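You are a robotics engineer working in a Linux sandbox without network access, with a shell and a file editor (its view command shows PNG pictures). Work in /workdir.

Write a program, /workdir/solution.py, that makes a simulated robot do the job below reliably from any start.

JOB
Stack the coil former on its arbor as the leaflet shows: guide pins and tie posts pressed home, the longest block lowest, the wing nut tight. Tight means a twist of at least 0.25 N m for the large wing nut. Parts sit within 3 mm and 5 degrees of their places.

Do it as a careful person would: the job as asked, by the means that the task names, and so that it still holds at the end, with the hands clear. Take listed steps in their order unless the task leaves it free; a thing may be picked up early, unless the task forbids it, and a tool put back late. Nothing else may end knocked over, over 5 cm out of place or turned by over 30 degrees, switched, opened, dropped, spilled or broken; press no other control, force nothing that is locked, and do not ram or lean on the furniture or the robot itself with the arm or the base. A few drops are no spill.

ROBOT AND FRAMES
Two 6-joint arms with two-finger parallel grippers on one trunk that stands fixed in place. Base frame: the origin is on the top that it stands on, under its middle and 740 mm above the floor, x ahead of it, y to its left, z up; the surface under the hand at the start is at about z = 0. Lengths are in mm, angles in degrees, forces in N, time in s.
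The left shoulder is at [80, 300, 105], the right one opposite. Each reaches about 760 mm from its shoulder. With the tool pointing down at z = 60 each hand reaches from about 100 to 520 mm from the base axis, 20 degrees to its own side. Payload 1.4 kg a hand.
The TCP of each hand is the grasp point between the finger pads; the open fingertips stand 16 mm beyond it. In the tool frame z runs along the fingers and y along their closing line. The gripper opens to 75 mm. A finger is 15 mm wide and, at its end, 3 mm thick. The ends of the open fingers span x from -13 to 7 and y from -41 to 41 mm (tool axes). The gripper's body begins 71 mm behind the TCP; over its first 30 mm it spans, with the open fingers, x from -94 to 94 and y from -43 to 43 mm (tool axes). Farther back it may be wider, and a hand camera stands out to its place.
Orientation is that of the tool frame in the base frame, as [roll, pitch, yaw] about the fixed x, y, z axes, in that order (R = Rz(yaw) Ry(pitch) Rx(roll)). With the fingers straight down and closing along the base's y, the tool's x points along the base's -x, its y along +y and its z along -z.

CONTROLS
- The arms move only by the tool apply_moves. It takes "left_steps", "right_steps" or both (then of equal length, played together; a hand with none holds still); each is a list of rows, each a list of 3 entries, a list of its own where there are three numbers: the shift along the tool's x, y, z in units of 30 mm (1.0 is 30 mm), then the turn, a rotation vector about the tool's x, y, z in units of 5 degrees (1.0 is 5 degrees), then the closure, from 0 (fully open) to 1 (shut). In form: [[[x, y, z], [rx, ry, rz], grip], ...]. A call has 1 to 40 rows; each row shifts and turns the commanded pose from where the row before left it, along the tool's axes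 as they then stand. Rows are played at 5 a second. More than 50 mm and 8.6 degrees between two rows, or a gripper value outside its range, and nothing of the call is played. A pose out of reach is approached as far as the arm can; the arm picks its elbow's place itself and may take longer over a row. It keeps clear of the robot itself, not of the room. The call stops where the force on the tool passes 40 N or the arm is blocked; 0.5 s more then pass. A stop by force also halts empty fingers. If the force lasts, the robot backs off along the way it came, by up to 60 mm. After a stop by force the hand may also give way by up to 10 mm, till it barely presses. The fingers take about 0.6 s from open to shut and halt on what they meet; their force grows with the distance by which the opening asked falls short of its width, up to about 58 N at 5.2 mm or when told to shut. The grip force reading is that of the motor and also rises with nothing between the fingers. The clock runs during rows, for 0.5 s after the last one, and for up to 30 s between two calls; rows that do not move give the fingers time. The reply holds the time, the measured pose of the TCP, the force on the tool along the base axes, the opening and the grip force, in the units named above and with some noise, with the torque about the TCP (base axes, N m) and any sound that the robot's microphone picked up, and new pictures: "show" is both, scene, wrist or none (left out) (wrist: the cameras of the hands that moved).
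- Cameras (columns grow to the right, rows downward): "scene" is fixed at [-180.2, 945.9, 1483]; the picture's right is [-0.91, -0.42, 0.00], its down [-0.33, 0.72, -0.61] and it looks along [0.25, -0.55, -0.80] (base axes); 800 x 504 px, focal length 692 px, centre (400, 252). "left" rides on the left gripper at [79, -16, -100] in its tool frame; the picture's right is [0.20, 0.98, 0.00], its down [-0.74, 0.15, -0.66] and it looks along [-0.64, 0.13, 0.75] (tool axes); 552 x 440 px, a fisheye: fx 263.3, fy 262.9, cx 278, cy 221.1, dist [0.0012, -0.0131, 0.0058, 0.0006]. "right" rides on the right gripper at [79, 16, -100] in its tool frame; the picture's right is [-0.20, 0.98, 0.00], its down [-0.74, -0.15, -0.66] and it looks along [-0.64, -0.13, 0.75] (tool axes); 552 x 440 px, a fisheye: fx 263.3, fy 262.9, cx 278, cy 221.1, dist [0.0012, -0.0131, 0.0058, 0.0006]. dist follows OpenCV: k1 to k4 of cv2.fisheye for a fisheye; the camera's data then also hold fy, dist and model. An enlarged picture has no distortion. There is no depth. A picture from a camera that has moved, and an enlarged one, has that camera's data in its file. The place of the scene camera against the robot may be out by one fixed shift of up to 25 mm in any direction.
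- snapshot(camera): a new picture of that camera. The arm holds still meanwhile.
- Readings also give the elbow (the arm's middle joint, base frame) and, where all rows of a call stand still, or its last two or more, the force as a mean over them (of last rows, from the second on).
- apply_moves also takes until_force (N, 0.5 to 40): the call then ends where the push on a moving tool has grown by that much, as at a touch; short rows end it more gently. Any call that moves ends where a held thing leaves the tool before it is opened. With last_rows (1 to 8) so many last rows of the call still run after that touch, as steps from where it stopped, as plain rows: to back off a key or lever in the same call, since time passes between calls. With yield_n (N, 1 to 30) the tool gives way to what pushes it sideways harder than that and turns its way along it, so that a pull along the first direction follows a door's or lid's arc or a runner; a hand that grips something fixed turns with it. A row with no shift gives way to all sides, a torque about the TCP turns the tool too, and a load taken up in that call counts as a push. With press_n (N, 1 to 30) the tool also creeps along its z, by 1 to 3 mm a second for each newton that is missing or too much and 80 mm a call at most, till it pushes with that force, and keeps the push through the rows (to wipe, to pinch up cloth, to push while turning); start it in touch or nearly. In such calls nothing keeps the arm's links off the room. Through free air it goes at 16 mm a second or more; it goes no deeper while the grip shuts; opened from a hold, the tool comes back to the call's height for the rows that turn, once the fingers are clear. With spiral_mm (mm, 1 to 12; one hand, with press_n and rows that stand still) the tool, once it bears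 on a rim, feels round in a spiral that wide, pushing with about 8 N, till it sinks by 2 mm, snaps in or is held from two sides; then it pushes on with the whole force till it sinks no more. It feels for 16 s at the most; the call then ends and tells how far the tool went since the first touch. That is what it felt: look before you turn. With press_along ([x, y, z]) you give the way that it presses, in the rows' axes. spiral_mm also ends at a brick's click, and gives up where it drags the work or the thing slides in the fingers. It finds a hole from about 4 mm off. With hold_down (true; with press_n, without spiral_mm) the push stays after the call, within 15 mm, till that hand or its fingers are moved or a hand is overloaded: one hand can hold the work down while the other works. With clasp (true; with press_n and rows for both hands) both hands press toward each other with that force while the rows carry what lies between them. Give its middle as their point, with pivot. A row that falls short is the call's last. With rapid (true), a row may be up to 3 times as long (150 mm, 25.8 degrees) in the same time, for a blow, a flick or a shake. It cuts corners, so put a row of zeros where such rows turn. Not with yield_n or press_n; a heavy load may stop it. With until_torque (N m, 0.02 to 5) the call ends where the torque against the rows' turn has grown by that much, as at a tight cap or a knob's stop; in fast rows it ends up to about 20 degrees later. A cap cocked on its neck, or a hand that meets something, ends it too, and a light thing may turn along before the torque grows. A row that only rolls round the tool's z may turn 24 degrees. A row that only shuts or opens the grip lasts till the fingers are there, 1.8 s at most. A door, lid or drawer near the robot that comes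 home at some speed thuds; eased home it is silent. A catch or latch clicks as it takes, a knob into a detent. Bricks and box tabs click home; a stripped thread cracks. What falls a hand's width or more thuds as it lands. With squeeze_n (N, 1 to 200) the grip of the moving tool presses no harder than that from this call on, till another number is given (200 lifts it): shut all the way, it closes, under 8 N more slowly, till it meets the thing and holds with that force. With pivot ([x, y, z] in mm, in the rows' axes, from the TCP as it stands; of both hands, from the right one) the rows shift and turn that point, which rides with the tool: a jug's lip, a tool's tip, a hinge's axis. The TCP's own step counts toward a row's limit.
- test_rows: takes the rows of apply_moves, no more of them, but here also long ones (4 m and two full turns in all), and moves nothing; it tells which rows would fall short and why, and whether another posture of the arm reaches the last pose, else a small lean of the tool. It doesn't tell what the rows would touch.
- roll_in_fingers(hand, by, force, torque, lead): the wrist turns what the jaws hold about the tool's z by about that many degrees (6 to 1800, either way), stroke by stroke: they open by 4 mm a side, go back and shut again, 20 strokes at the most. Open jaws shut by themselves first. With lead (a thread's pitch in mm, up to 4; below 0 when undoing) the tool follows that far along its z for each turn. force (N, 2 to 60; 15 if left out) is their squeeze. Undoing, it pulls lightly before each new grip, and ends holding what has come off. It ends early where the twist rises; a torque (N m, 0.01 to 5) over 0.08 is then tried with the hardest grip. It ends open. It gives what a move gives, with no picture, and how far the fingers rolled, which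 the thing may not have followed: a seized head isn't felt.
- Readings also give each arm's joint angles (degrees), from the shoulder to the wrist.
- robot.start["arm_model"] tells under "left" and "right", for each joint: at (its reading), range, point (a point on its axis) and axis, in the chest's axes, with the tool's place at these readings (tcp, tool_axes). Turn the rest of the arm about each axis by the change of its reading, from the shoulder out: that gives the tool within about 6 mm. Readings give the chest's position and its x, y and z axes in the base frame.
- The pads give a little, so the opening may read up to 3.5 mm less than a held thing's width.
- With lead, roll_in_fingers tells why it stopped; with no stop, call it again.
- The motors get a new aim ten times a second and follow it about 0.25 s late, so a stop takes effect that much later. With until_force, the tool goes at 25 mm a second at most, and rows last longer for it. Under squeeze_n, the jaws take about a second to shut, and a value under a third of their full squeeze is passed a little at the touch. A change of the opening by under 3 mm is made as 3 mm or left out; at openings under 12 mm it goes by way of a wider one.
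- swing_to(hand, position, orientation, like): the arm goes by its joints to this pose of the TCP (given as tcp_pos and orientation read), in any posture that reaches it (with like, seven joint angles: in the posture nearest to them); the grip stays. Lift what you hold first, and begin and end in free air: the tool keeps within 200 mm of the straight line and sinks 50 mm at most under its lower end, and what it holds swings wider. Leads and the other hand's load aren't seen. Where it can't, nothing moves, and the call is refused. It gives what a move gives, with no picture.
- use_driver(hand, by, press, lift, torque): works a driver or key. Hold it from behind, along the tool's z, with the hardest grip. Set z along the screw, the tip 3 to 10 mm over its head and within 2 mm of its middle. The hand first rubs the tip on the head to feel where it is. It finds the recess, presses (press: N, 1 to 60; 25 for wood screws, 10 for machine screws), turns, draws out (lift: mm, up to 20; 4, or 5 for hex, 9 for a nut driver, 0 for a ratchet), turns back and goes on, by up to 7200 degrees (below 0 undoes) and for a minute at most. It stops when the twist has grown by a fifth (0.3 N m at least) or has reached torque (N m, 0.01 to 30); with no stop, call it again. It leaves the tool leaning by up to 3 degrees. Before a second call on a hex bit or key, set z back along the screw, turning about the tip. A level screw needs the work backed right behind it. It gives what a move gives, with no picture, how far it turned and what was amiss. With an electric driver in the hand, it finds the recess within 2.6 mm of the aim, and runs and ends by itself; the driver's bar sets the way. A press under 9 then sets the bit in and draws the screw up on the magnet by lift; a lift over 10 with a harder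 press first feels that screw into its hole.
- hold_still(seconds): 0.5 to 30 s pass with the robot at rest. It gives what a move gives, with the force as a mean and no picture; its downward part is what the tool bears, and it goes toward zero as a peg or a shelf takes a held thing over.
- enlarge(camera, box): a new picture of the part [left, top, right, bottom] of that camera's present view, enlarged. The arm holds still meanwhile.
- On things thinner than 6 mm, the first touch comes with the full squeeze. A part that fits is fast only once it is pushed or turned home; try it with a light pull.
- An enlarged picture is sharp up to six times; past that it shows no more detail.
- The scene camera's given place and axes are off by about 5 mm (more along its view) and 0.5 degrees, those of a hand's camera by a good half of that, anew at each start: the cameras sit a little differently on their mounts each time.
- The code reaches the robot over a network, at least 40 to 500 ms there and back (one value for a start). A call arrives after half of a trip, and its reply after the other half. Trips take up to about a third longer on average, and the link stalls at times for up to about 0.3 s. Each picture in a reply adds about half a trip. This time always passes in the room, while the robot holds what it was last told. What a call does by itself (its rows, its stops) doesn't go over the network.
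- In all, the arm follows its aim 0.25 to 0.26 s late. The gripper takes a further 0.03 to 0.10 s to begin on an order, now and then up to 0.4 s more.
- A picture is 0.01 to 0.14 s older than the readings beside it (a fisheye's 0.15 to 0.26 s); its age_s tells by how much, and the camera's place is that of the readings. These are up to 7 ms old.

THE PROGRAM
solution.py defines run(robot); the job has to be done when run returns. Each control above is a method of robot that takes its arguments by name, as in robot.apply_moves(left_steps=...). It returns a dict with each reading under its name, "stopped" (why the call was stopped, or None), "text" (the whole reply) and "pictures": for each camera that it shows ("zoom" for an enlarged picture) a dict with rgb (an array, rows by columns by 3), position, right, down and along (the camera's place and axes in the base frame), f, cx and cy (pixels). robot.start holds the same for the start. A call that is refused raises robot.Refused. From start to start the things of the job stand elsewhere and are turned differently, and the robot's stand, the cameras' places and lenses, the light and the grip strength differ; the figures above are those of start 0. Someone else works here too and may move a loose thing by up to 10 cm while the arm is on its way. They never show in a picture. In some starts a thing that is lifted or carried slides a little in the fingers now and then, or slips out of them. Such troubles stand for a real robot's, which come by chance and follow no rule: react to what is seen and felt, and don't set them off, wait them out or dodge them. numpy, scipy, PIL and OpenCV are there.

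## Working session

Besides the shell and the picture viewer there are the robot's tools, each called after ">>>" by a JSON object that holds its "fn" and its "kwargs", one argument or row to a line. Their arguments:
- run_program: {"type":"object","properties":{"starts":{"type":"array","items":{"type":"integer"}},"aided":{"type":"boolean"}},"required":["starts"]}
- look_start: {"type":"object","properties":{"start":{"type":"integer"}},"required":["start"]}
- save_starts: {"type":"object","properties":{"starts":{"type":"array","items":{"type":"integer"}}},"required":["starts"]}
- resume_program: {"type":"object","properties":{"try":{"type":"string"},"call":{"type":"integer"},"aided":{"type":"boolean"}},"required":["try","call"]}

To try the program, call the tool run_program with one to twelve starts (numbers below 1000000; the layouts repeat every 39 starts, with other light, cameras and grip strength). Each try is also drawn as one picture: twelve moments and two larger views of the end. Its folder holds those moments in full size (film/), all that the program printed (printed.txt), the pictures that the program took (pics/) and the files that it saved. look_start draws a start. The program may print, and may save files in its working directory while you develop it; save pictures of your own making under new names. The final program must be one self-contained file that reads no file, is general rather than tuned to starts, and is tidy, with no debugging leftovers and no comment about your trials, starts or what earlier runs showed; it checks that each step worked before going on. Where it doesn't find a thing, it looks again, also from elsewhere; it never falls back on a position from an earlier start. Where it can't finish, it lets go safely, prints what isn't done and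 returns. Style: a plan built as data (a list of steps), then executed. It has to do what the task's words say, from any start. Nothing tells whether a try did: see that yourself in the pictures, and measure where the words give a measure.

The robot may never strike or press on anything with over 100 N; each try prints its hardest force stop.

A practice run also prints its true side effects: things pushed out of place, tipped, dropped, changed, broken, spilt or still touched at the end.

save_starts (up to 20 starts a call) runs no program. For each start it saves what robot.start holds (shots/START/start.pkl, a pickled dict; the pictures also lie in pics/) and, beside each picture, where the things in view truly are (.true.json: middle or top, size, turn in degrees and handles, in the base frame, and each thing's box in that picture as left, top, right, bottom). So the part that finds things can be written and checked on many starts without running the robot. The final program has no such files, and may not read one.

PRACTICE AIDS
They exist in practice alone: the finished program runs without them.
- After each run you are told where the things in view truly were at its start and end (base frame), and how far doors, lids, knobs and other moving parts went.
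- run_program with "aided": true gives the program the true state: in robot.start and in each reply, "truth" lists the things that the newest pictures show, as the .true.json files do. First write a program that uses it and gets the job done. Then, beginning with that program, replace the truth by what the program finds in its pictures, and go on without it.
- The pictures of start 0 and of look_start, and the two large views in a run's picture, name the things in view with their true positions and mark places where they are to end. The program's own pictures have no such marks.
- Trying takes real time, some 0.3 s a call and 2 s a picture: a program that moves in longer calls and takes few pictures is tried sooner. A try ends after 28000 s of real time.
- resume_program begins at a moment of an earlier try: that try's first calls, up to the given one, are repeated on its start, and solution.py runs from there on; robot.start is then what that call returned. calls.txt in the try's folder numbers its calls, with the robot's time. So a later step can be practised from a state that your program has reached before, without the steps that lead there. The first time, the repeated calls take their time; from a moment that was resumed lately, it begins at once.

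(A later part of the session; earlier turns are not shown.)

```bash
cd /workdir && cat src/10_geometry.py src/20_shapes.py src/30_kinematics.py src/40_hand.py
```

```text
"""Stack the coil former on its arbor as the leaflet shows.

The hand cameras find every part by colour and fit its known shape to the edges in the picture.  Sightings of
the arbor correct the arms' readings as the work goes on.  Grips and paths are searched in a model of the table,
and each step of PLAN is checked by sight before the next begins.

Lengths are in mm, angles in degrees, forces in N.  A pose is a 4 x 4 matrix; most helpers take stacks of them.
"""
import contextlib
import functools
import itertools
import math
from dataclasses import dataclass, field

import cv2
import numpy as np
from scipy.sparse.csgraph import dijkstra
from scipy.spatial import ConvexHull
from scipy.spatial.distance import cdist
from scipy.spatial.transform import Rotation

# ---------------------------------------------------------------------------------------------------- geometry

RAD = math.pi / 180
X, Y, Z = 0, 1, 2
inverse = np.linalg.inv


class Setback(Exception):
    """An attempt did not work; the message tells why."""


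def norm(vectors):
    return np.linalg.norm(vectors, axis=-1)


def unit(vectors):
    return vectors / (norm(vectors)[..., None] + 1e-12)


def grid(*values):
    """All combinations of the values, as one flat array for each of them."""
    return [axis.ravel() for axis in np.meshgrid(*values, indexing="ij")]


def shift(x=0.0, y=0.0, z=0.0):
    offset = np.stack(np.broadcast_arrays(x, y, z), -1)
    pose = np.zeros(offset.shape[:-1] + (4, 4)) + np.eye(4)
    pose[..., :3, 3] = offset
    return pose


def turn(axis, degrees):
    angle = np.asarray(degrees, float) * RAD
    pose = np.zeros(angle.shape + (4, 4)) + np.eye(4)
    i, j = (axis + 1) % 3, (axis + 2) % 3
    pose[..., i, i] = pose[..., j, j] = np.cos(angle)
    pose[..., j, i], pose[..., i, j] = np.sin(angle), -np.sin(angle)
    return pose


def twist(motion):
    """The pose for a shift and a rotation vector, six numbers in all."""
    motion = np.asarray(motion, float)
    pose = shift(*np.moveaxis(motion[..., :3], -1, 0))
    rotation = Rotation.from_rotvec(motion[..., 3:].reshape(-1, 3), degrees=True)
    pose[..., :3, :3] = rotation.as_matrix().reshape(pose.shape[:-2] + (3, 3))
    return pose


def untwist(pose):
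    vector = Rotation.from_matrix(pose[..., :3, :3].reshape(-1, 3, 3)).as_rotvec(degrees=True)
    return np.concatenate([where(pose), vector.reshape(pose.shape[:-2] + (3,))], -1)


def where(pose):
    return pose[..., :3, 3]


def carry(pose, points):
    return np.asarray(points, float) @ pose[:3, :3].T + pose[:3, 3]


def yaw_of(pose, axis=X):
    return np.degrees(np.arctan2(pose[..., 1, axis], pose[..., 0, axis]))


def between(start, end, fractions):
    """Poses on the straight way from one pose to another."""
    return start @ twist(np.outer(fractions, untwist(inverse(start) @ end)))


def tool_pose(heading, lean, roll=0.0):
    """Fingers down, camera looking along the heading; a lean swings the fingers ahead and lowers the camera."""
    return turn(Z, heading) @ turn(Y, 180 - np.asarray(lean, float)) @ turn(X, roll)


# ------------------------------------------------------------------------------------------------------ shapes

def box(xs, ys, zs):
    return np.column_stack(grid(xs, ys, zs)).astype(float)


def slab(length, width, radius, low, high):
    """The corners of a plate with rounded ends."""
    angles = np.linspace(0, 90, 9) * RAD
    quarter = np.column_stack([length / 2 - radius * (1 - np.cos(angles)), width / 2 - radius * (1 - np.sin(angles))])
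    return np.array([[sx * x, sy * y, z] for x, y in quarter for sx in (1, -1) for sy in (1, -1) for z in (low, high)])


def lathe(*profile):
    """The corners of a turned piece, from (radius, height) pairs."""
    angles = np.arange(0, 360, 15) * RAD
    return np.array([[r * math.cos(a), r * math.sin(a), z] for r, z in profile for a in angles])


class Shape:
    """A body of convex pieces, with samples of its edges (to see it) and of its surface (to avoid it).

    An edge sample holds a point, the edge's direction and the normals of the two faces that meet there.
    Holes are given as (x, z, diameter) of their rims, which lie in the top or the bottom of the first piece.
    """

    def __init__(self, pieces, holes=(), step=3.0, spacing=5.0):
        self.hulls = [ConvexHull(corners) for corners in pieces]
        planes = [np.unique(hull.equations.round(4), axis=0) for hull in self.hulls]
        self.planes = np.vstack(planes)
        self.firsts = np.cumsum([0] + [len(p) for p in planes[:-1]])
        self.corners = np.vstack([hull.points[hull.vertices] for hull in self.hulls])
        self.middle = (self.corners.min(0) + self.corners.max(0)) / 2
        self.radius = norm(self.corners - self.middle).max()
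        self.holes, self.step, self.spacing = holes, step, spacing

    def edges(self):
        samples = []
        for hull in self.hulls:
            normals = hull.equations[:, :3]
            for i, k in np.ndindex(hull.neighbors.shape):
                j = hull.neighbors[i, k]
                if i < j and normals[i] @ normals[j] < 0.9999:
                    a, b = hull.points[np.delete(hull.simplices[i], k)]
                    count = math.ceil(norm(b - a) / self.step)
                    samples += [[a + (b - a) * (n + 0.5) / count, unit(b - a), normals[i], normals[j]]
                                for n in range(count)]
        points, _, first, second = np.swapaxes(samples, 0, 1)
        seam = (self.distance(points + first) < 0.42) | (self.distance(points + second) < 0.42)
        samples = list(np.array(samples)[~seam])
        for x, z, diameter in self.holes:
            face = [0, 0, 1 if z >= self.hulls[0].max_bound[Z] else -1]
            for rim in turn(Z, np.arange(0, 360, 22.5)):
                samples.append([rim[:3, X] * diameter / 2 + [x, 0, z], rim[:3, Y], face, face])
        return np.array(samples, float)

    def cloud(self):
        points = [self.corners, self.edges[:, 0]]
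        random = np.random.default_rng(0)
        for hull in self.hulls:
            for a, b, c in hull.points[hull.simplices]:
                count = int(4 * norm(np.cross(b - a, c - a)) / self.spacing ** 2)
                points.append(random.dirichlet((1, 1, 1), count) @ [a, b, c])
        points = np.vstack(points)
        return points[np.unique(np.floor(points / self.spacing), axis=0, return_index=True)[1]]

    def distance(self, points):
        """How far each point lies outside the body, at least."""
        heights = self.planes[:, :3] @ points.T + self.planes[:, 3:]
        return np.maximum.reduceat(heights, self.firsts).min(0)

    def hides(self, eye, points, grow=0.0):
        """Which points lie behind the body, grown by so much, as seen from the eye."""
        at_eye = (self.planes[:, :3] @ eye + self.planes[:, 3] - grow)[:, None]
        at_point = self.planes[:, :3] @ points.T + self.planes[:, 3:] - grow
        crossing = at_eye / (at_eye - at_point + 1e-9)
        enter = np.where(at_eye > 0, np.where(at_point > 0, 2, crossing), 0)
        leave = np.where((at_eye <= 0) & (at_point > 0), crossing, 1)
        return (np.maximum.reduceat(enter, self.firsts) < np.minimum.reduceat(leave, self.firsts)).any(0)

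    def outline(self, eye):
        """The edge samples that face the eye: silhouettes, creases and rims of holes."""
        points, _, first, second = self.edges.swapaxes(0, 1)
        sight = unit(eye - points)
        facing = np.stack([(first * sight).sum(1), (second * sight).sum(1)])
        bend = (first * second).sum(1)
        silhouette = (facing[0] > 0) != (facing[1] > 0)
        crease = (facing.min(0) > 0) & (bend < 0.85)
        rim = (facing[0] > 0.3) & (bend > 0.99999)
        edges = self.edges[silhouette | crease | rim]
        return edges[~self.hides(eye, edges[:, 0], -0.3)]


OPEN = 75.0
FINGER = [[(7, 16, 2.7), (-4, 16, 2.7), (-16.2, 2.2, 4), (-26.4, -13, 6), (8.6, -13, 6.7)],
          [(-26.4, -13, 6), (8.6, -13, 6.7), (-49, -45, 15), (9.2, -45, 19.3)],
          [(-49, -45, 15), (9.2, -45, 19.3), (9.5, -58, 25), (9.5, -71, 25), (-93, -71, 18), (-93, -56, 18)]]


def fingers(opening, count):
    """The outermost pieces of both fingers; FINGER gives each as (x, z, thickness) along its rim."""
    return [np.array([[x, side * (opening / 2 + out), z] for x, z, thick in rim for out in (0, thick)])
            for rim in FINGER[:count] for side in (1, -1)]


@functools.lru_cache(maxsize=None)
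def gripper(opening, side=0):
    """The gripper in the tool frame; for the left (1) or right (-1) hand with its camera."""
    pieces = fingers(opening, 3) + [box((-95, 11), (-44, 44), (-94, -71)), box((-73, -11), (-31, 31), (-170, -94))]
    if side:
        pieces += [box((72, 104), (-16 * side - 15, -16 * side + 15), (-119, -86)),
                   np.vstack([box((-11, -10), (-12, 12), (-134, -112)), box((80, 81), (-24, 24), (-124, -106))])]
    return Shape(pieces, step=8, spacing=10)


# -------------------------------------------------------------------------------------------------- kinematics

SHOULDER, UPPER_ARM, FOREARM, ELBOW_STEP, WRIST, HAND, TCP_STEP = 20.0, 264.0, 245.0, 60.0, 74.0, 165.7, 44.0
LOWEST = np.array([-148, -88, 22, -88, 12, -118.0])
HIGHEST = np.array([173, 118, 170, 88, 168, 118.0])
STIFFNESS = np.array([80, 80, 80, 10, 10, 10.0])                # N m per radian
FRICTION = np.array([0.5, 0.31, 0.83, 0.79, 0.8, 0.65])         # by so much a moving joint trails its aim
BACKLASH = np.array([0.17, 0.04, 0.03, 0.04, 0.10, 0.07])       # by so much more than its reading tells


def arm_base(side):
    return np.array([60.0, 300.0 * side, 105.0])


def links(joints, side):
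    """The frames after each of the six joints, and the tool's."""
    q = np.moveaxis(np.asarray(joints, float), -1, 0)
    steps = [shift(*arm_base(side)) @ turn(Z, -side * q[0]),
             shift(SHOULDER) @ turn(Y, q[1]),
             shift(z=UPPER_ARM) @ turn(Y, q[2]),
             shift(-ELBOW_STEP, 0, FOREARM) @ turn(Y, q[3]),
             shift(z=WRIST) @ turn(X, side * (90 - q[4])),
             shift(z=HAND) @ turn(Z, -side * q[5]),
             shift(TCP_STEP)]
    return np.stack(list(itertools.accumulate(steps, np.matmul)), -3)


def forward(joints, side):
    return links(joints, side)[..., -1, :, :]


def joint_axes(frames, side):
    axes = [(Z, -side), (Y, 1), (Y, 1), (Y, 1), (X, -side), (Z, -side)]
    return np.stack([sign * frames[..., n, :3, axis] for n, (axis, sign) in enumerate(axes)], -2)


def trailing(joints, side):
    """How far each aim lies past its joint after a move up, and after a move down; the shoulder's load adds to it."""
    shoulder, elbow, wrist = where(links(joints, side)[[1, 2, 4]])
    reach = norm((elbow + wrist - 2 * shoulder)[:2]) / 1000
    return np.outer([1, -1], FRICTION + [0, 2 * reach, 0, 0, 0, 0]) + [0, 0.04 - 0.6 * reach, -0.12, 0, 0, 0]


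def deflection(joints, side, force, point):
    """How far the aims must lie past the joints for this force at a point."""
    frames = links(joints, side)
    moments = np.cross(point - where(frames[:6]), force) / 1000
    return (moments * joint_axes(frames, side)).sum(1) / STIFFNESS / RAD


def backward(pose, side):
    """The joint angles for tool poses; not a number where they lie too far."""
    along = pose[..., :3, Z]
    x, y, z = np.moveaxis(where(pose) - HAND * along - TCP_STEP * pose[..., :3, X] - arm_base(side), -1, 0)
    swing = np.arctan2(y, x)
    ahead = along[..., X] * np.cos(swing) + along[..., Y] * np.sin(swing)
    aside = np.arcsin(np.clip(along[..., Y] * np.cos(swing) - along[..., X] * np.sin(swing), -1, 1))
    pitch = np.arctan2(ahead, along[..., Z]) % (2 * math.pi)
    out, up = np.hypot(x, y) - SHOULDER - WRIST * np.sin(pitch), z - WRIST * np.cos(pitch)
    lower = math.hypot(FOREARM, ELBOW_STEP)
    cosine = (out ** 2 + up ** 2 - UPPER_ARM ** 2 - lower ** 2) / (2 * UPPER_ARM * lower)
    bend = np.arccos(np.where(abs(cosine) <= 1, cosine, np.nan))
    shoulder = np.arctan2(out, up) - np.arctan2(lower * np.sin(bend), UPPER_ARM + lower * cosine)
    elbow = bend + math.atan2(ELBOW_STEP, FOREARM)
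    wrist = (pitch - shoulder - elbow + math.pi) % (2 * math.pi) - math.pi
    rest = inverse(turn(Z, swing / RAD) @ turn(Y, pitch / RAD) @ turn(X, -aside / RAD)) @ pose
    return np.stack([-side * swing, shoulder, elbow, wrist, math.pi / 2 + side * aside,
                     -side * yaw_of(rest) * RAD], -1) / RAD


def leeway(joints):
    """How many degrees the joint that is nearest to its limit has left."""
    return np.nan_to_num(np.minimum(joints - LOWEST, HIGHEST - joints).min(-1), nan=-99)


def arm_balls(joints, side):
    """Centres of balls of ARM_RADIUS that cover the arm from the upper arm's middle to the wrist."""
    frames = links(joints, side)
    elbow = where(frames[..., 2, :, :] @ shift(-ELBOW_STEP, 0, 50))
    spine = [where(frames[..., 1, :, :] @ shift(z=110)), where(frames[..., 2, :, :]), elbow,
             where(frames[..., 3, :, :]), where(frames[..., 4, :, :])]
    return np.stack([a + (b - a) * (n + 1) / count for a, b, count in zip(spine, spine[1:], (4, 2, 5, 2))
                     for n in range(count)], -2)


ARM_RADIUS = 48.0


class ArmModel:
    """Where the tool and its camera truly are at given readings.

    The errors are the joints' zero points, the shift of the arm's base, the camera's place on its mount and the
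    joints' sag under the hand's weight.
    """

    SPREAD = np.array([2.5] * 6 + [9.0] * 3 + [2.0, 2.0, 3.5] + [0.3] * 3 + [0.12] * 4)

    def __init__(self, side, mount):
        self.side, self.mount = side, mount
        self.errors = np.zeros(len(self.SPREAD))

    def true_joints(self, joints, errors):
        frames = links(joints, self.side)
        levers = where(frames[..., 5:6, :, :] @ shift(z=-100)) - where(frames[..., :6, :, :])
        loads = (np.cross(levers, [0, 0, -0.01]) * joint_axes(frames, self.side)).sum(-1)
        sag = np.insert(errors[..., 15:] * [0.3, 0.3, 2, 2], [0, 4], 0, axis=-1)
        return joints + errors[..., :6] + sag * loads

    def tool(self, joints, errors=None):
        errors = self.errors if errors is None else errors
        pose = forward(self.true_joints(joints, errors), self.side)
        pose[..., :3, 3] += errors[..., 6:9]
        return pose

    def lens(self, errors=None):
        """The camera in the tool frame."""
        return self.mount @ twist((self.errors if errors is None else errors)[..., 9:15])

    def camera(self, joints, errors=None):
        return self.tool(joints, errors) @ self.lens(errors)

    def joints(self, pose):
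        wanted = backward(shift(*-self.errors[6:9]) @ pose, self.side)
        guess = wanted - self.errors[:6]
        return guess + wanted - self.true_joints(guess, self.errors)


# ------------------------------------------------------------------------------------------------------- hands

TRAVEL, CARRY, SLOW, CREEP = 36.0, 26.0, 10.0, 4.0      # mm a row
WEIGHT = 0.6                                            # of a part, roughly


def camera_pose(picture):
    pose = shift(*picture["position"])
    axes = np.column_stack([picture["right"], picture["down"], picture["along"]])
    pose[:3, :3] = Rotation.from_matrix(axes).as_matrix()
    return pose


def strides(poses):
    """The size of each step between poses, in mm; a degree counts as five."""
    steps = untwist(inverse(poses[:-1]) @ poses[1:])
    return np.maximum(norm(steps[:, :3]), 5 * norm(steps[:, 3:]))


class Hand:
    """One arm, steered joint by joint so that friction and softness can be allowed for."""

    def __init__(self, robot, name):
        self.robot, self.name, self.side = robot, name, 1 if name == "left" else -1
        self.aim = None
        self.take(robot.start)
        self.first_picture = robot.start["pictures"][name]
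        self.model = ArmModel(self.side, inverse(self.reading) @ camera_pose(self.first_picture))
        self.extra_trail = np.zeros((2, 6))             # what this arm has been seen to trail by beyond the rule
        self.closure = 0.0
        grey = self.first_picture["rgb"][350:430, 210:310].mean((0, 1))                 # the gripper's own body
        self.balance = np.float32(grey.mean() / grey)
        self.held = None                                # the thing in the fingers
        self.hold = None                                # its pose in the tool frame

    def take(self, reply):
        self.reading = shift(*reply[self.name + "_tcp_pos"])
        self.reading[:3, :3] = Rotation.from_euler("xyz", reply[self.name + "_orientation"], degrees=True).as_matrix()
        self.opening = reply[self.name + "_grip_width"]
        self.force = np.array(reply.get(self.name + "_mean force", reply[self.name + "_ft_force"]))
        self.torque = np.array(reply[self.name + "_torque"])
        joints = backward(self.reading, self.side)
        if np.isnan(joints).any():
            joints = np.delete(reply[self.name + "_joint angles"], 2)
        if self.aim is None:
            self.aim = joints
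        self.joints = joints - BACKLASH * np.clip((self.aim - joints) / (0.5 * FRICTION), -1, 1)

    @property
    def pose(self):
        return self.model.tool(self.joints)

    @property
    def load(self):
        """The pose of the thing in the fingers."""
        return self.pose @ self.hold

    @property
    def has_dropped(self):
        return self.held is not None and self.opening < self.held.kind.width - 4.5

    @property
    def shape(self):
        return gripper(round(self.opening), self.side)

    def anchor(self):
        """Tell the arm to stay where it is; rows count from the commanded pose, and after this that is known."""
        pose = self.reading
        self.aim = backward(pose, self.side)
        angles = Rotation.from_matrix(pose[:3, :3]).as_euler("xyz", degrees=True)
        try:
            self.take(self.robot.swing_to(hand=self.name, position=where(pose).tolist(), orientation=angles.tolist()))
        except self.robot.Refused:
            pass

    def play(self, aims, rest=2, **options):
        """Send these joint aims as rows, and then some rows of rest."""
        aims = np.vstack([self.aim, *aims])
        parts = np.ceil(strides(forward(aims, self.side)) / 41).clip(1).astype(int)
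        aims = [a + (b - a) * (n + 1) / count for a, b, count in zip(aims, aims[1:], parts) for n in range(count)]
        aims += aims[-1:] * rest
        for first in range(0, len(aims), 40):
            poses = forward([self.aim] + aims[first:first + 40], self.side)
            steps = untwist(inverse(poses[:-1]) @ poses[1:])
            rows = [[(step[:3] / 30).tolist(), (step[3:] / 5).tolist(), self.closure] for step in steps]
            reply = self.robot.apply_moves(**{self.name + "_steps": rows}, show="none", **options)
            self.aim = aims[first + len(rows) - 1]
            self.take(reply)
            if reply["stopped"]:
                self.anchor()
                raise Setback(f"the {self.name} arm was stopped: {reply['stopped']}")

    def follow(self, path, pace=TRAVEL, free=True):
        """Go through these joint angles, easing in and out; each joint is aimed past its place by what it trails."""
        path = np.vstack([self.joints, *path])
        path = np.vstack([np.linspace(a, b, 6)[:-1] for a, b in zip(path, path[1:])] + [path[-1]])
        length = np.concatenate([[0], np.cumsum(strides(forward(path, self.side)))]) + 1e-6 * np.arange(len(path))
        count = math.ceil(length[-1] / pace) + 2
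        speed = np.minimum(np.minimum(np.arange(count) + 1, count - np.arange(count)), 3)
        marks = np.cumsum(speed) / speed.sum() * length[-1]
        places = np.column_stack([np.interp(marks, length, column) for column in path.T])
        aims, aim, reached, way = [], self.aim, self.joints, np.zeros(6)
        for place in places:
            moves = abs(place - reached) > np.where(way * (place - reached) > 0, 0, 0.1)
            way = np.where(moves, np.sign(place - reached), way)
            aim = np.where(moves, place + np.where(way > 0, *self.trail(place)), aim)
            reached = np.where(moves, place, reached)
            aims.append(aim)
        self.play(aims)
        if free:
            self.learn_trail(way * (abs(places[-1] - places[max(-4, -count)]) > 0.5))

    def trail(self, joints):
        lift = (0, 0, WEIGHT if self.held else 0)
        return (trailing(joints, self.side) + self.extra_trail
                + deflection(joints, self.side, lift, where(forward(joints, self.side))))

    def learn_trail(self, way):
        misses = self.aim - self.joints - self.trail(self.joints)
        if abs(misses).min(0).max() > 3:
            self.relax()
            raise Setback(f"the {self.name} arm did not get where it was sent")
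        self.extra_trail += 0.15 * (way == [[1], [-1]]) * misses.clip(-0.4, 0.4)

    def relax(self):
        """Take the aims back toward the joints, till the arm would not spring anywhere if it came free."""
        for _ in range(4):
            upper, lower = self.trail(self.joints)
            strain = self.aim - self.joints
            if np.maximum(strain - upper, lower - strain).max() < 0.7:
                return
            self.ease_to(self.joints + strain.clip(0.6 * lower, 0.6 * upper))

    def ease_to(self, aim, **options):
        self.play(np.linspace(self.aim, aim, 2 + int(abs(aim - self.aim).max() / 1.5))[1:], **options)

    def line(self, pose, pace=SLOW, free=True):
        """Go straight to a pose of the tool."""
        start = self.pose
        count = math.ceil(strides(np.array([start, pose]))[0] / 15 + 1e-6)
        path = self.model.joints(between(start, pose, (np.arange(count) + 1) / count))
        if leeway(path).min() < 0:
            raise Setback(f"the {self.name} arm cannot reach so far")
        self.follow(path, pace, free)

    def push(self, pose, force, point):
        """Aim at a pose of the tool, and so far past it that it pushes there with this force at a point."""
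        if strides(np.array([self.pose, pose]))[0] > 50:
            raise Setback(f"the {self.name} hand is not where it should push")
        aim = self.model.joints(pose) + deflection(self.joints, self.side, force, point)
        self.ease_to(aim.clip(LOWEST + 1, HIGHEST - 1))

    def grip(self, opening):
        if opening:
            self.relax()
        self.closure = float(np.clip(1 - opening / OPEN, 0, 1))
        self.play([self.aim], rest=3)

    def picture(self, zoom=None):
        if zoom is None:
            return self.robot.snapshot(camera=self.name)["pictures"][self.name]
        return self.robot.enlarge(camera=self.name, box=zoom)["pictures"]["zoom"]
```

```bash
cd /workdir && cat src/50_vision.py src/55_things.py src/60_space.py
```

```text
# ------------------------------------------------------------------------------------------------------ seeing

FIELD_OF_VIEW = 59.5                    # from the axis to the rim of the lens


@dataclass
class Fit:
    """A shape fitted to edges.  What the edges alone tell about a further motion is rows @ motion = values."""
    pose: np.ndarray
    support: float                      # the share of the expected edges that is there
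    seen: float                         # the share of the outline that is in view
    rows: np.ndarray = None
    values: np.ndarray = None


class View:
    """A hand camera's picture, with the camera's pose and the joint angles at which it was taken."""

    def __init__(self, hand, picture):
        self.hand, self.picture = hand, picture
        self.joints, self.gripper = hand.joints, gripper(round(hand.opening))
        self.pose = hand.model.camera(hand.joints)
        self.image = cv2.GaussianBlur(picture["rgb"].astype(np.float32) * hand.balance, (0, 0), 0.7)

    @property
    def eye(self):
        return where(self.pose)

    @property
    def tool(self):
        return self.pose @ inverse(self.hand.model.lens())

    def pixels(self, points):
        picture, local = self.picture, carry(inverse(self.pose), points)
        if picture.get("model") == "fisheye":
            radius = norm(local[..., :2]) + 1e-9
            angle = np.arctan2(radius, local[..., Z])
            scale = angle * np.polyval([*picture["dist"][::-1], 1], np.minimum(angle, 1.3) ** 2) / radius
        else:
            scale = 1 / np.maximum(local[..., Z], 1)
        focal = [picture["f"], picture.get("fy", picture["f"])]
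        return local[..., :2] * scale[..., None] * focal + [picture["cx"], picture["cy"]]

    def frames(self, points):
        """Which points fall inside the picture."""
        pixels, size = self.pixels(points), np.array(self.image.shape[1::-1])
        ahead = unit(points - self.eye) @ self.pose[:3, Z] > math.cos(FIELD_OF_VIEW * RAD)
        return ahead & ((pixels > 3) & (pixels < size - 4)).all(-1)

    def with_gripper(self, blockers):
        """Blockers are (shape, pose, allowance); None stands for none, not even the camera's own gripper."""
        return [] if blockers is None else [(self.gripper, self.tool, 1.0), *blockers]

    def shows(self, points, blockers):
        """Which points are in plain view."""
        shown = self.frames(points)
        for shape, pose, grow in self.with_gripper(blockers):
            back = inverse(pose)
            shown[shown] = ~shape.hides(carry(back, self.eye), carry(back, points[shown]), grow)
        return shown

    def cover(self, blockers):
        """A mask of the pixels that the gripper and the blockers take up."""
        mask = np.zeros(self.image.shape[:2], np.float32)
        for shape, pose, _ in self.with_gripper(blockers):
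            for hull in shape.hulls:
                corners = carry(pose, hull.points[hull.vertices])
                points = np.linspace(corners, corners[:, None], 5).reshape(-1, 3) if len(corners) < 20 else corners
                points = points[unit(points - self.eye) @ self.pose[:3, Z] > 0.1]
                if len(points) > 2:
                    cv2.fillConvexPoly(mask, cv2.convexHull(self.pixels(points).astype(np.int32)), 1)
        return cv2.dilate(mask, np.ones((5, 5)))

    def sample(self, image, pixels):
        """The image's values at pixels that are given as a table of (column, row)."""
        return cv2.remap(image, pixels.astype(np.float32), None, cv2.INTER_LINEAR, borderMode=cv2.BORDER_CONSTANT)

    def grain(self):
        """The direction of the edge at each pixel, as cosine and sine of twice its angle; zero where there is none."""
        dx, dy = (cv2.Sobel(self.image, cv2.CV_32F, *order, scale=1 / 8) for order in ((1, 0), (0, 1)))
        xx, xy, yy = ((a * b).sum(2) for a, b in ((dx, dx), (dx, dy), (dy, dy)))
        return np.dstack([xx - yy, 2 * xy]) / (xx + yy + 5 ** 2)[..., None]

    def expect(self, shape, pose, blockers):
        """The shape's edge points that should show, their pixels and normals, and their share of the outline."""
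        edges = shape.outline(carry(inverse(pose), self.eye))
        shown = self.shows(carry(pose, edges[:, 0]), blockers)
        points, directions = edges[shown, 0], edges[shown, 1]
        pixels = self.pixels(carry(pose, points))
        along = unit(self.pixels(carry(pose, points + 0.1 * directions)) - pixels)
        return points, pixels, along[:, ::-1] * [1, -1], shown.sum() / max(len(shown), 1)

    def agreement(self, pixels, normals, shifts=np.zeros((1, 2))):
        """How well the picture's edges run like the expected ones, for each shift of them and each point."""
        twice = np.column_stack([normals[:, 0] ** 2 - normals[:, 1] ** 2, 2 * normals[:, 0] * normals[:, 1]])
        return (self.sample(self.grain, pixels + shifts[:, None]) * twice).sum(-1)

    def nearest_edges(self, pixels, normals, reach):
        """How far along its normal each pixel is from an edge; not a number where none is within reach."""
        steps = np.arange(-reach - 1, reach + 1.01, 0.5)
        line = pixels[:, None] + steps[:, None] * normals[:, None]
        aside = normals[:, None, ::-1] * [1, -1]
        profile = sum(self.sample(self.image, line + k * aside) for k in (-1, 0, 1)) / 3
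        slope, steps = norm(profile[:, 2:] - profile[:, :-2]), steps[2:-2]
        before, here, after = slope[:, :-2], slope[:, 1:-1], slope[:, 2:]
        peaks = (here >= after) & (here > before) & (here > 4)
        rating = peaks * np.minimum(here, 20 + 0.15 * here) * np.exp(-0.5 * (steps / (0.8 * reach)) ** 2)
        best = np.arange(len(pixels)), rating.argmax(1)
        fine = 0.25 * (before - after)[best] / np.minimum((before - 2 * here + after)[best], -1e-6)
        return np.where(peaks[best], steps[best[1]] + fine, np.nan)

    def rate_shifts(self, shape, pose, reach, blockers):
        """How well the shape fits when it is shifted by up to reach mm across the picture.

        Returns three axes, the last of them along the line of sight, and a square table over the first two.
        """
        points, pixels, normals, seen = self.expect(shape, pose, blockers)
        if len(points) < 15:
            return None
        middle = carry(pose, points.mean(0))
        axes = np.linalg.svd([middle - self.eye])[2][::-1]
        scale = self.pixels(middle + axes[:2]) - self.pixels(middle)
        steps = np.linspace(-reach, reach, 2 * min(math.ceil(reach * norm(scale).max() / 1.5), 22) + 1)
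        thin = slice(None, None, 1 + len(pixels) // 200)
        ratings = self.agreement(pixels[thin], normals[thin], np.column_stack(grid(steps, steps)) @ scale).mean(1)
        return axes, ratings.reshape(len(steps), -1) * min(1, 0.4 + 0.8 * seen)


def align(shape, guesses, reach, views, blockers=()):
    """Shift each guess by up to reach mm to where it fits the views best; best guesses first."""
    rated = []
    for guess in guesses:
        tables = list(filter(None, (view.rate_shifts(shape, guess, reach, blockers) for view in views)))
        if tables:
            steps = np.linspace(-reach, reach, len(tables[0][1]))
            moves = np.column_stack(grid(steps, steps, steps if tables[1:] else 0)) @ tables[0][0]
            ratings = -0.05 * norm(moves) / reach
            for axes, table in tables:
                cells = np.rint((axes[:2] @ moves.T / reach + 1).clip(0, 2) * (len(table) // 2)).astype(int)
                ratings += table[tuple(cells)]
            rated.append((ratings.max(), shift(*moves[ratings.argmax()]) @ guess))
    return [guess for _, guess in sorted(rated, key=lambda entry: -entry[0])]


def fit(shape, start, frame, spread, views, blockers=(), reaches=(6, 4, 3, 2, 2), guess=None):
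    """Fit a shape to the edges in the views.

    It is expected at start, give or take the spread: shifts along and turns about the axes of the frame.
    The search begins at the guess.
    """
    back = inverse(frame)
    motion = np.zeros(6) if guess is None else untwist(back @ guess @ inverse(start) @ frame)
    placed = lambda: frame @ twist(motion) @ back @ start
    for reach in reaches:
        matches, supported, seen = [], [], []
        for view in views:
            points, pixels, normals, share = view.expect(shape, placed(), blockers)
            seen.append(share)
            if len(points) >= 8:
                offsets = view.nearest_edges(pixels, normals, reach)
                supported.append((abs(offsets) < 1) & (view.agreement(pixels, normals)[0] > 0.25))
                found = np.isfinite(offsets)
                matches.append((view, points[found], normals[found], ((pixels * normals).sum(1) + offsets)[found]))
        if not matches:
            return Fit(start, 0.0, 0.0)
        for _ in range(3):
            rows, misses = [], []
            for view, points, normals, targets in matches:
                points = carry(placed(), points)
                probes = points + np.vstack([np.zeros(3), 0.01 * frame[:3, :3].T])[:, None]
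                places = (view.pixels(probes) * normals).sum(-1)
                slopes = (places[1:] - places[0]).T / 0.01
                miss = targets - places[0]
                weight = 2 * min(1, 8 / math.sqrt(len(miss) + 1)) / np.hypot(1, miss / (0.2 * reach))
                levers = carry(back, points) - motion[:3]
                rows.append(weight[:, None] * np.hstack([slopes, np.cross(levers, slopes) * RAD]))
                misses.append(weight * miss)
            rows = np.vstack(rows)
            values = np.concatenate(misses) + rows @ motion
            motion = np.linalg.solve(rows.T @ rows + np.diag(1 / np.square(spread)), rows.T @ values)
    return Fit(placed(), np.concatenate(supported).mean(), max(seen), rows, values - rows @ motion)


class Calibration:
    """Works out both arms' errors, and the arbor's place, from all sightings of the arbor and of the fingers."""

    NOISE = np.array([0.25] * 3 + [0.08] * 3)           # of a camera's pose, beyond what the arm's model explains

    def __init__(self, hands, arbor):
        self.hands, self.arbor = hands, arbor
        self.sightings = {hand: [] for hand in hands}

    def add(self, view, found, of_arbor=True):
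        """Keep a fit that was made in the camera's frame."""
        basis, rows = np.linalg.qr(found.rows)
        damping = inverse(np.linalg.cholesky(np.eye(6) + (rows * self.NOISE ** 2) @ rows.T))
        self.sightings[view.hand].append((view.joints, of_arbor, inverse(found.pose) @ view.pose,
                                          damping @ rows, damping @ basis.T @ found.values))

    def misses(self, hand, errors, arbor):
        """For each set of errors and each sighting, how far they disagree."""
        joints, of_arbor, seen, rows, values = map(np.array, zip(*self.sightings[hand]))
        errors = errors[:, None]
        expected = np.where(of_arbor[:, None, None], inverse(hand.model.camera(joints, errors)) @ arbor[:, None],
                            inverse(hand.model.lens(errors)))
        return (rows @ untwist(expected @ seen)[..., None])[..., 0] - values

    def solve(self, rounds=2, freedom=100.0):
        """Improve the errors; the arbor's place may change by about so much with them."""
        size = len(ArmModel.SPREAD)
        probes = 1e-3 * np.vstack([np.zeros(size + 3), np.eye(size + 3)])
        level = lambda moves: shift(moves[..., 0], moves[..., 1]) @ self.arbor.pose @ turn(Z, moves[..., 2])
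        for _ in range(rounds):
            spread = np.concatenate([ArmModel.SPREAD, ArmModel.SPREAD, [freedom] * 3])
            rows = [np.diag(1 / spread)]
            values = [-np.concatenate([hand.model.errors for hand in self.hands] + [np.zeros(3)]) / spread]
            for n, hand in enumerate(self.hands):
                if self.sightings[hand]:
                    misses = self.misses(hand, hand.model.errors + probes[:, :size], level(probes[:, size:]))
                    lengths = norm(misses[0])
                    misses /= np.hypot(1, lengths / max(4, 2 * np.median(lengths)))[:, None]
                    block = np.zeros((misses[0].size, len(spread)))
                    block[:, np.r_[n * size:(n + 1) * size, -3:0]] = (misses[1:] - misses[0]).reshape(size + 3, -1).T
                    rows.append(block / 1e-3)
                    values.append(-misses[0].ravel())
            step = np.linalg.lstsq(np.vstack(rows), np.concatenate(values), rcond=None)[0]
            for n, hand in enumerate(self.hands):
                hand.model.errors = hand.model.errors + step[n * size:(n + 1) * size]
            self.arbor.pose = level(step[-3:])


# ------------------------------------------------------------------------------------------------------ things

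TINTS = {       # about 1 on a thing of that colour and 0 on the table, whatever the brightness
    "red": lambda r, g, b: (r - g - np.maximum(g - b, 0)) / (r + g) / 0.12,
    "yellow": lambda r, g, b: (np.minimum(r, g) - b) / (g + b) / 0.15,
    "green": lambda r, g, b: (g - np.maximum(r, b)) / (g + b) / 0.1,
    "blue": lambda r, g, b: ((b - r) / (b + r) - 0.15) / 0.3,
    "grey": lambda r, g, b: 1.3 - np.maximum(abs(b - r), abs(g - r)) / (b + r) / 0.1,
}


@dataclass(eq=False)
class Kind:
    """A sort of thing.  Its frame has z up as it stands in the finished former, and the origin at its foot."""
    name: str
    shape: Shape
    tint: str = "grey"
    rests: list = field(default_factory=lambda: [np.eye(4)])    # how it lies on the table, over the origin
    period: int = 180                   # the turn after which it looks the same as it lies
    width: float = 0.0                  # between the pads
    grips: list = ()                    # poses of the tool in its frame
    spin: int = 180                     # the step in which a grip may go round it


@dataclass(eq=False)
class Thing:
    kind: Kind
    pose: np.ndarray = None             # None while its place isn't known
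    placed: bool = False

    @property
    def middle(self):
        return carry(self.pose, self.kind.shape.middle)


def resting(shape, tilt):
    """The pose in which a shape, tilted so, lies on the table over the origin."""
    middle = carry(tilt, shape.middle)
    return shift(-middle[X], -middle[Y], -carry(tilt, shape.corners)[:, Z].min()) @ tilt


def pinch(lean, depth):
    """A leaning tool whose pads are centred on the origin and reach so far below it."""
    tool = tool_pose(0, lean)
    rim = carry(tool, [(9, 0, -45), (7, 0, 16), (-4, 0, 16), (-26, 0, -13)])
    low = rim[:, Z].argmin()
    ends = [np.interp(rim[low, Z] + depth, side[:, Z], side[:, X]) for side in (rim[low::-1], rim[low:])]
    return shift(-np.mean(ends), 0, -rim[low, Z] - depth) @ tool


def lying_grips(height, depth, tilts):
    """Grips on a turned piece that lies on its side, with the fingers tilted toward its foot."""
    return [shift(z=height) @ turn(Y, -90) @ turn(Z, heading) @ pinch(sign * tilt, depth)
            for tilt in tilts for heading, sign in ((180, 1), (0, -1))]


def flat(name, tint, size, radius, bores, offsets, depth):
    holes = [(x, z, bores[x != 0]) for x in (-20, 0, 20) for z in (0, size[Z])]
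    grips = [shift(x, 0, size[Z] / 2) @ pinch(lean, depth) for x in offsets for lean in (-30, -15, 0, 15, 25, 30, 35, 40)]
    return Kind(name, Shape([slab(*size[:2], radius, 0, size[Z])], holes), tint, width=size[Y], grips=grips)


def block(colour, tint, length, width):
    reach = (length - width) / 2 - 6
    return flat(colour + " block", tint, (length, width, 12), 0.465 * width, (10.8, 7), (-reach, 0, reach), 3.5)


BASE_TOP, SHAFT = 48.0, 120.0
ARBOR = Kind("arbor", Shape([slab(166, 56, 20, -14, 0), lathe((5, 0), (5, SHAFT - 1), (4, SHAFT))],
                            [(x, 0, 6.15) for x in (-70, -20, 20, 70)], step=4, spacing=4), rests=[shift(z=BASE_TOP)])
PLATE = flat("plate", "red", (116, 56, 5), 24, (11, 7.2), (-15, 0, 15), 6)
PLATE.rests = [shift(z=14), shift()]
RED, YELLOW, GREEN = block("red", "red", 100, 44), block("yellow", "yellow", 90, 40), block("green", "green", 80, 36)
BLUE, WHITE = block("blue", "blue", 70, 32), block("white", "grey", 60, 28)

PIN = Kind("guide pin", Shape([lathe((1.75, 0), (3, 1.25), (3, 106.75), (1.75, 108))], spacing=3), width=6, spin=15)
PIN.rests = [resting(PIN.shape, turn(Y, 90))]
PIN.grips = [shift(z=height) @ tool_pose(0, lean) @ shift(z=-5) for height in (80, 96) for lean in range(-30, 61, 10)]
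PIN.grips += lying_grips(90, 2.5, (-30, 0, 20, 30, 40))

POST = Kind("tie post", Shape([lathe((1.7, 0), (3, 1.3), (3, 10)), lathe((6.5, 10), (6.5, 22), (4.5, 24)),
                               lathe((4.5, 24), (4.5, 29)), lathe((4.5, 29), (6.5, 31), (6.5, 39), (5.5, 40))],
                              step=1.5, spacing=3), "yellow", period=360, width=13, spin=15)
POST.rests = [resting(POST.shape, turn(Y, 90))]
POST.grips = lying_grips(34, 5, (-40, -20, 0, 10, 20, 25, 30, 35, 40))

WING = [(8, 13), (16, 16), (25, 25.6), (25, 34), (21.3, 36), (15.4, 35.7), (6.8, 22.6)]
NUT = Kind("wing nut", Shape([lathe((12.5, 0), (12.5, 12)), lathe((9.6, 12), (9.6, 23))]
                             + [np.array([[s * r, y, z] for r, z in WING for y in (-1.5, 1.5)]) for s in (1, -1)],
                             [(0, 0, 11.8)], step=1.5, spacing=3), period=360, width=25, spin=15)
NUT.rests = [resting(NUT.shape, turn(Y, tilt) @ turn(Z, spin)) for tilt, spin in ((103, 90), (91, 67), (91, 113), (0, 0))]
NUT.grips = lying_grips(4, 6, (-40, -25, -10, 0, 10, 20, 30, 40))

PIN_BLOCK = Kind("pin block", Shape([box((-42.5, 42.5), (-20, 20), (0, 30))], [(x, 30, 7) for x in (-25, 25)]), "yellow")
POST_BLOCK = Kind("post block", Shape([box((-45, 45), (-20, 20), (0, 16))], [(x, 16, 7) for x in (-25, 25)]), "yellow")
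RIBS = Kind("plate's rest", Shape([box((-70, 70), (-44, 44), (-14, -8))]
                                  + [box((x - 3, x + 3), (-44, 44), (-8, 0)) for x in (-29, 29)]))
SOCKET = Kind("socket", Shape([box((-46, 46), (-41, 41), (-48, -14)), box((-70, 70), (-20, 20), (-48, -40))], spacing=6))
LEAFLET = Kind("leaflet", Shape([box((0, 1), (-212, 212), (0, 297))], step=8, spacing=10))
BENCH = np.array([(-450, -612), (395, 612)])            # its corners, from the arbor; walls stand ahead and right

LOOKALIKES = (PIN_BLOCK, POST_BLOCK, YELLOW)
LOOSE = {PLATE: 6, PIN_BLOCK: 1, POST_BLOCK: 1, RED: 1, YELLOW: 1, GREEN: 1, BLUE: 1, WHITE: 1, NUT: 1, POST: 2, PIN: 2}


# ---------------------------------------------------------------------------------------------- room to move in

MARGIN = 16.0                           # kept from everything while travelling
REST = np.array([0, -35, 105, 75, 90, 0.0])             # joint angles of an arm that waits


class Space:
    """What one hand has to keep clear of, with the other arm as it stands or at each of the given joint angles."""

    def __init__(self, world, hand, without=(), others=None, floor=None):
        self.hand, self.bench = hand, world.bench
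        self.floor = world.floor if floor is None else floor
        other = world.other(hand)
        others = np.atleast_2d(other.joints if others is None else others)
        carried = np.vstack([other.shape.cloud] + ([carry(other.hold, other.held.kind.shape.cloud)] if other.held else []))
        self.points = np.vstack([carry(pose, shape.cloud) for shape, pose, _ in world.bodies(without)]
                                + [carry(tool, carried) for tool in other.model.tool(others)])
        self.tall = self.points[self.points[:, Z] > 28][::3]
        self.balls = np.vstack([*arm_balls(others, other.side), where(shift(-15, 0, np.arange(30, 800, 40))),
                                where(shift(60, 300 * other.side, np.arange(20, 240, 40)))])
        self.column = where(shift(60, 300 * hand.side, np.arange(20, 140, 40)))

    def clearance(self, joints, opening, load=None):
        """The smallest gap round the arm at these joint angles; a load is (shape, pose in the tool frame)."""
        hand = self.hand
        tool = hand.model.tool(joints)
        shape = gripper(round(opening), hand.side)
        corners = carry(tool, shape.corners)
        arm = arm_balls(joints, hand.side)
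        balls = np.vstack([self.balls, self.column, arm[:4]])
        lowest = (corners[:, Z] + np.where(shape.corners[:, Z] > 0, 7, -2)).min()      # fingertips may go lowest
        gaps = [lowest - self.floor, arm[:, Z].min() - ARM_RADIUS - self.floor,
                self.bench[1, X] - corners[:, X].max(),
                min(corners[:, Y].min(), arm[:, Y].min() - ARM_RADIUS) - self.bench[0, Y],
                cdist(arm, self.tall).min(initial=999) - ARM_RADIUS, cdist(arm, self.balls).min() - 2 * ARM_RADIUS - 10]
        for body, pose in [(shape, tool)] + ([(load[0], tool @ load[1])] if load else []):
            back = inverse(pose)
            near = self.points[norm(self.points - carry(pose, body.middle)) < body.radius + 30]
            gaps += [body.distance(carry(back, near)).min(initial=99), body.distance(carry(back, balls)).min() - 55]
        if load:
            gaps.append(carry(tool @ load[1], load[0].corners)[:, Z].min())
        return min(gaps)

    def route(self, goal):
        """Joint angles to go through on the way to the goal: the shortest free way over lifted and random postures."""
        hand = self.hand
        random = np.random.default_rng(0)
        ends = np.array([hand.joints, goal])
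        tools = hand.model.tool(ends)
        lifts = [ends + [0, shoulder, elbow, 0, 0, 0] for shoulder, elbow in ((-5, 0), (-8, -5), (-20, 5), (-20, -15), (-35, 5))]
        lifts += [hand.model.joints(lifted) for by in (30, 70) for lifted in (shift(z=by) @ tools, tools @ shift(z=-by))]
        for margin, count in ((MARGIN, 60), (0.7 * MARGIN, 150), (0.4 * MARGIN, 300)):
            scattered = (hand.joints + random.uniform(-0.2, 1.2, (count, 6)).clip(0, 1) * (goal - hand.joints)
                         + random.normal([0, -18, -5, 0, 0, 0], [15, 12, 15, 15, 10, 15], (count, 6)))
            nodes = np.vstack([*lifts, REST, scattered])
            way = self.shortest_way(np.vstack([ends, nodes[leeway(nodes) > 3]]), margin, random)
            if way is not None:
                return way
        raise Setback(f"the {hand.name} arm finds no free way")

    def shortest_way(self, nodes, margin, random):
        """From the first of these postures to the second; near those two, the gap may be as small as it is there."""
        hand = self.hand
        load = hand.held and (hand.held.kind.shape, hand.hold)
        ends = [(where(forward(end, hand.side)), self.clearance(end, hand.opening, load)) for end in nodes[:2]]

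        def is_free(joints):
            tip = where(forward(joints, hand.side))
            need = min([margin] + [gap - 1 + margin / 80 * norm(tip - place) for place, gap in ends])
            return self.clearance(joints, hand.opening, load) >= need

        def is_open(a, b):
            count = math.ceil(strides(forward(np.linspace(a, b, 5), hand.side)).sum() / margin)
            return all(is_free(a + (b - a) * part) for part in random.permutation(np.linspace(0, 1, count + 1)))

        lengths, checked = cdist(nodes, nodes) + 10, set()
        while True:
            distance, after = dijkstra(lengths, indices=1, return_predecessors=True)
            if np.isinf(distance[0]):
                return None
            way = [0]
            while way[-1] != 1:
                way.append(after[way[-1]])
            for a, b in zip(way, way[1:]):
                if (a, b) not in checked and not is_open(nodes[a], nodes[b]):
                    blocked = slice(None) if b > 1 and not is_free(nodes[b]) else a
                    lengths[blocked, b] = lengths[b, blocked] = np.inf
                    break
                checked.add((a, b))
            else:
                return nodes[way[1:]]

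    def vantage(self, target, distances, cost, blockers=()):
        """Joint angles from which the camera has the target in plain view.

        cost(joints, sight) rates the candidates; sight is the direction from the camera to the target.
        """
        hand = self.hand
        heading, lean, roll, aside, distance = grid(np.arange(0, 360, 15), np.arange(-30, 91, 10), (-25, 0, 25),
                                                    (-15, 0, 15), distances)
        tools, lens = tool_pose(heading, lean, roll), hand.model.lens()
        sight = (tools @ lens @ turn(Y, aside) @ turn(X, 22))[:, :3, Z]
        eyes = target - distance[:, None] * sight
        tools = shift(*(eyes - where(tools @ lens)).T) @ tools
        joints = hand.model.joints(tools)
        lowest = (tools[:, Z, :3] @ hand.shape.corners.T).min(1) + tools[:, Z, 3]
        possible = np.flatnonzero((leeway(joints) > 5) & (lowest > self.floor + MARGIN))
        for shape, pose, grow in blockers:
            back = inverse(pose)
            possible = possible[~shape.hides(carry(back, target), carry(back, eyes[possible]), grow)]
        for n in possible[np.argsort((cost(joints, sight) + abs(aside) / 5)[possible])][:1500]:
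            if self.clearance(joints[n], hand.opening) > MARGIN + 4:
                return joints[n]
        raise Setback(f"the {hand.name} arm finds no place to look from")

    def best_way(self, tools, moves, opening, bonus=0.0):
        """Of these tool poses, the one with the most room after each of the moves; as (rating, index)."""
        joints = self.hand.model.joints(moves[:, None] @ tools)
        room = leeway(joints).min(0)
        ratings = np.where(room > 3, np.minimum(room, 15) + bonus, -np.inf)
        best = (-np.inf, None)
        for n in np.argsort(-ratings):
            if ratings[n] <= best[0]:
                break
            gap = 8.0
            for posture in joints[:, n]:
                gap = min(gap, self.clearance(posture, opening)) if gap >= 2 else gap
            if gap >= 2 and ratings[n] + 3 * (gap - 8) > best[0]:
                best = (ratings[n] + 3 * (gap - 8), n)
        return best
```

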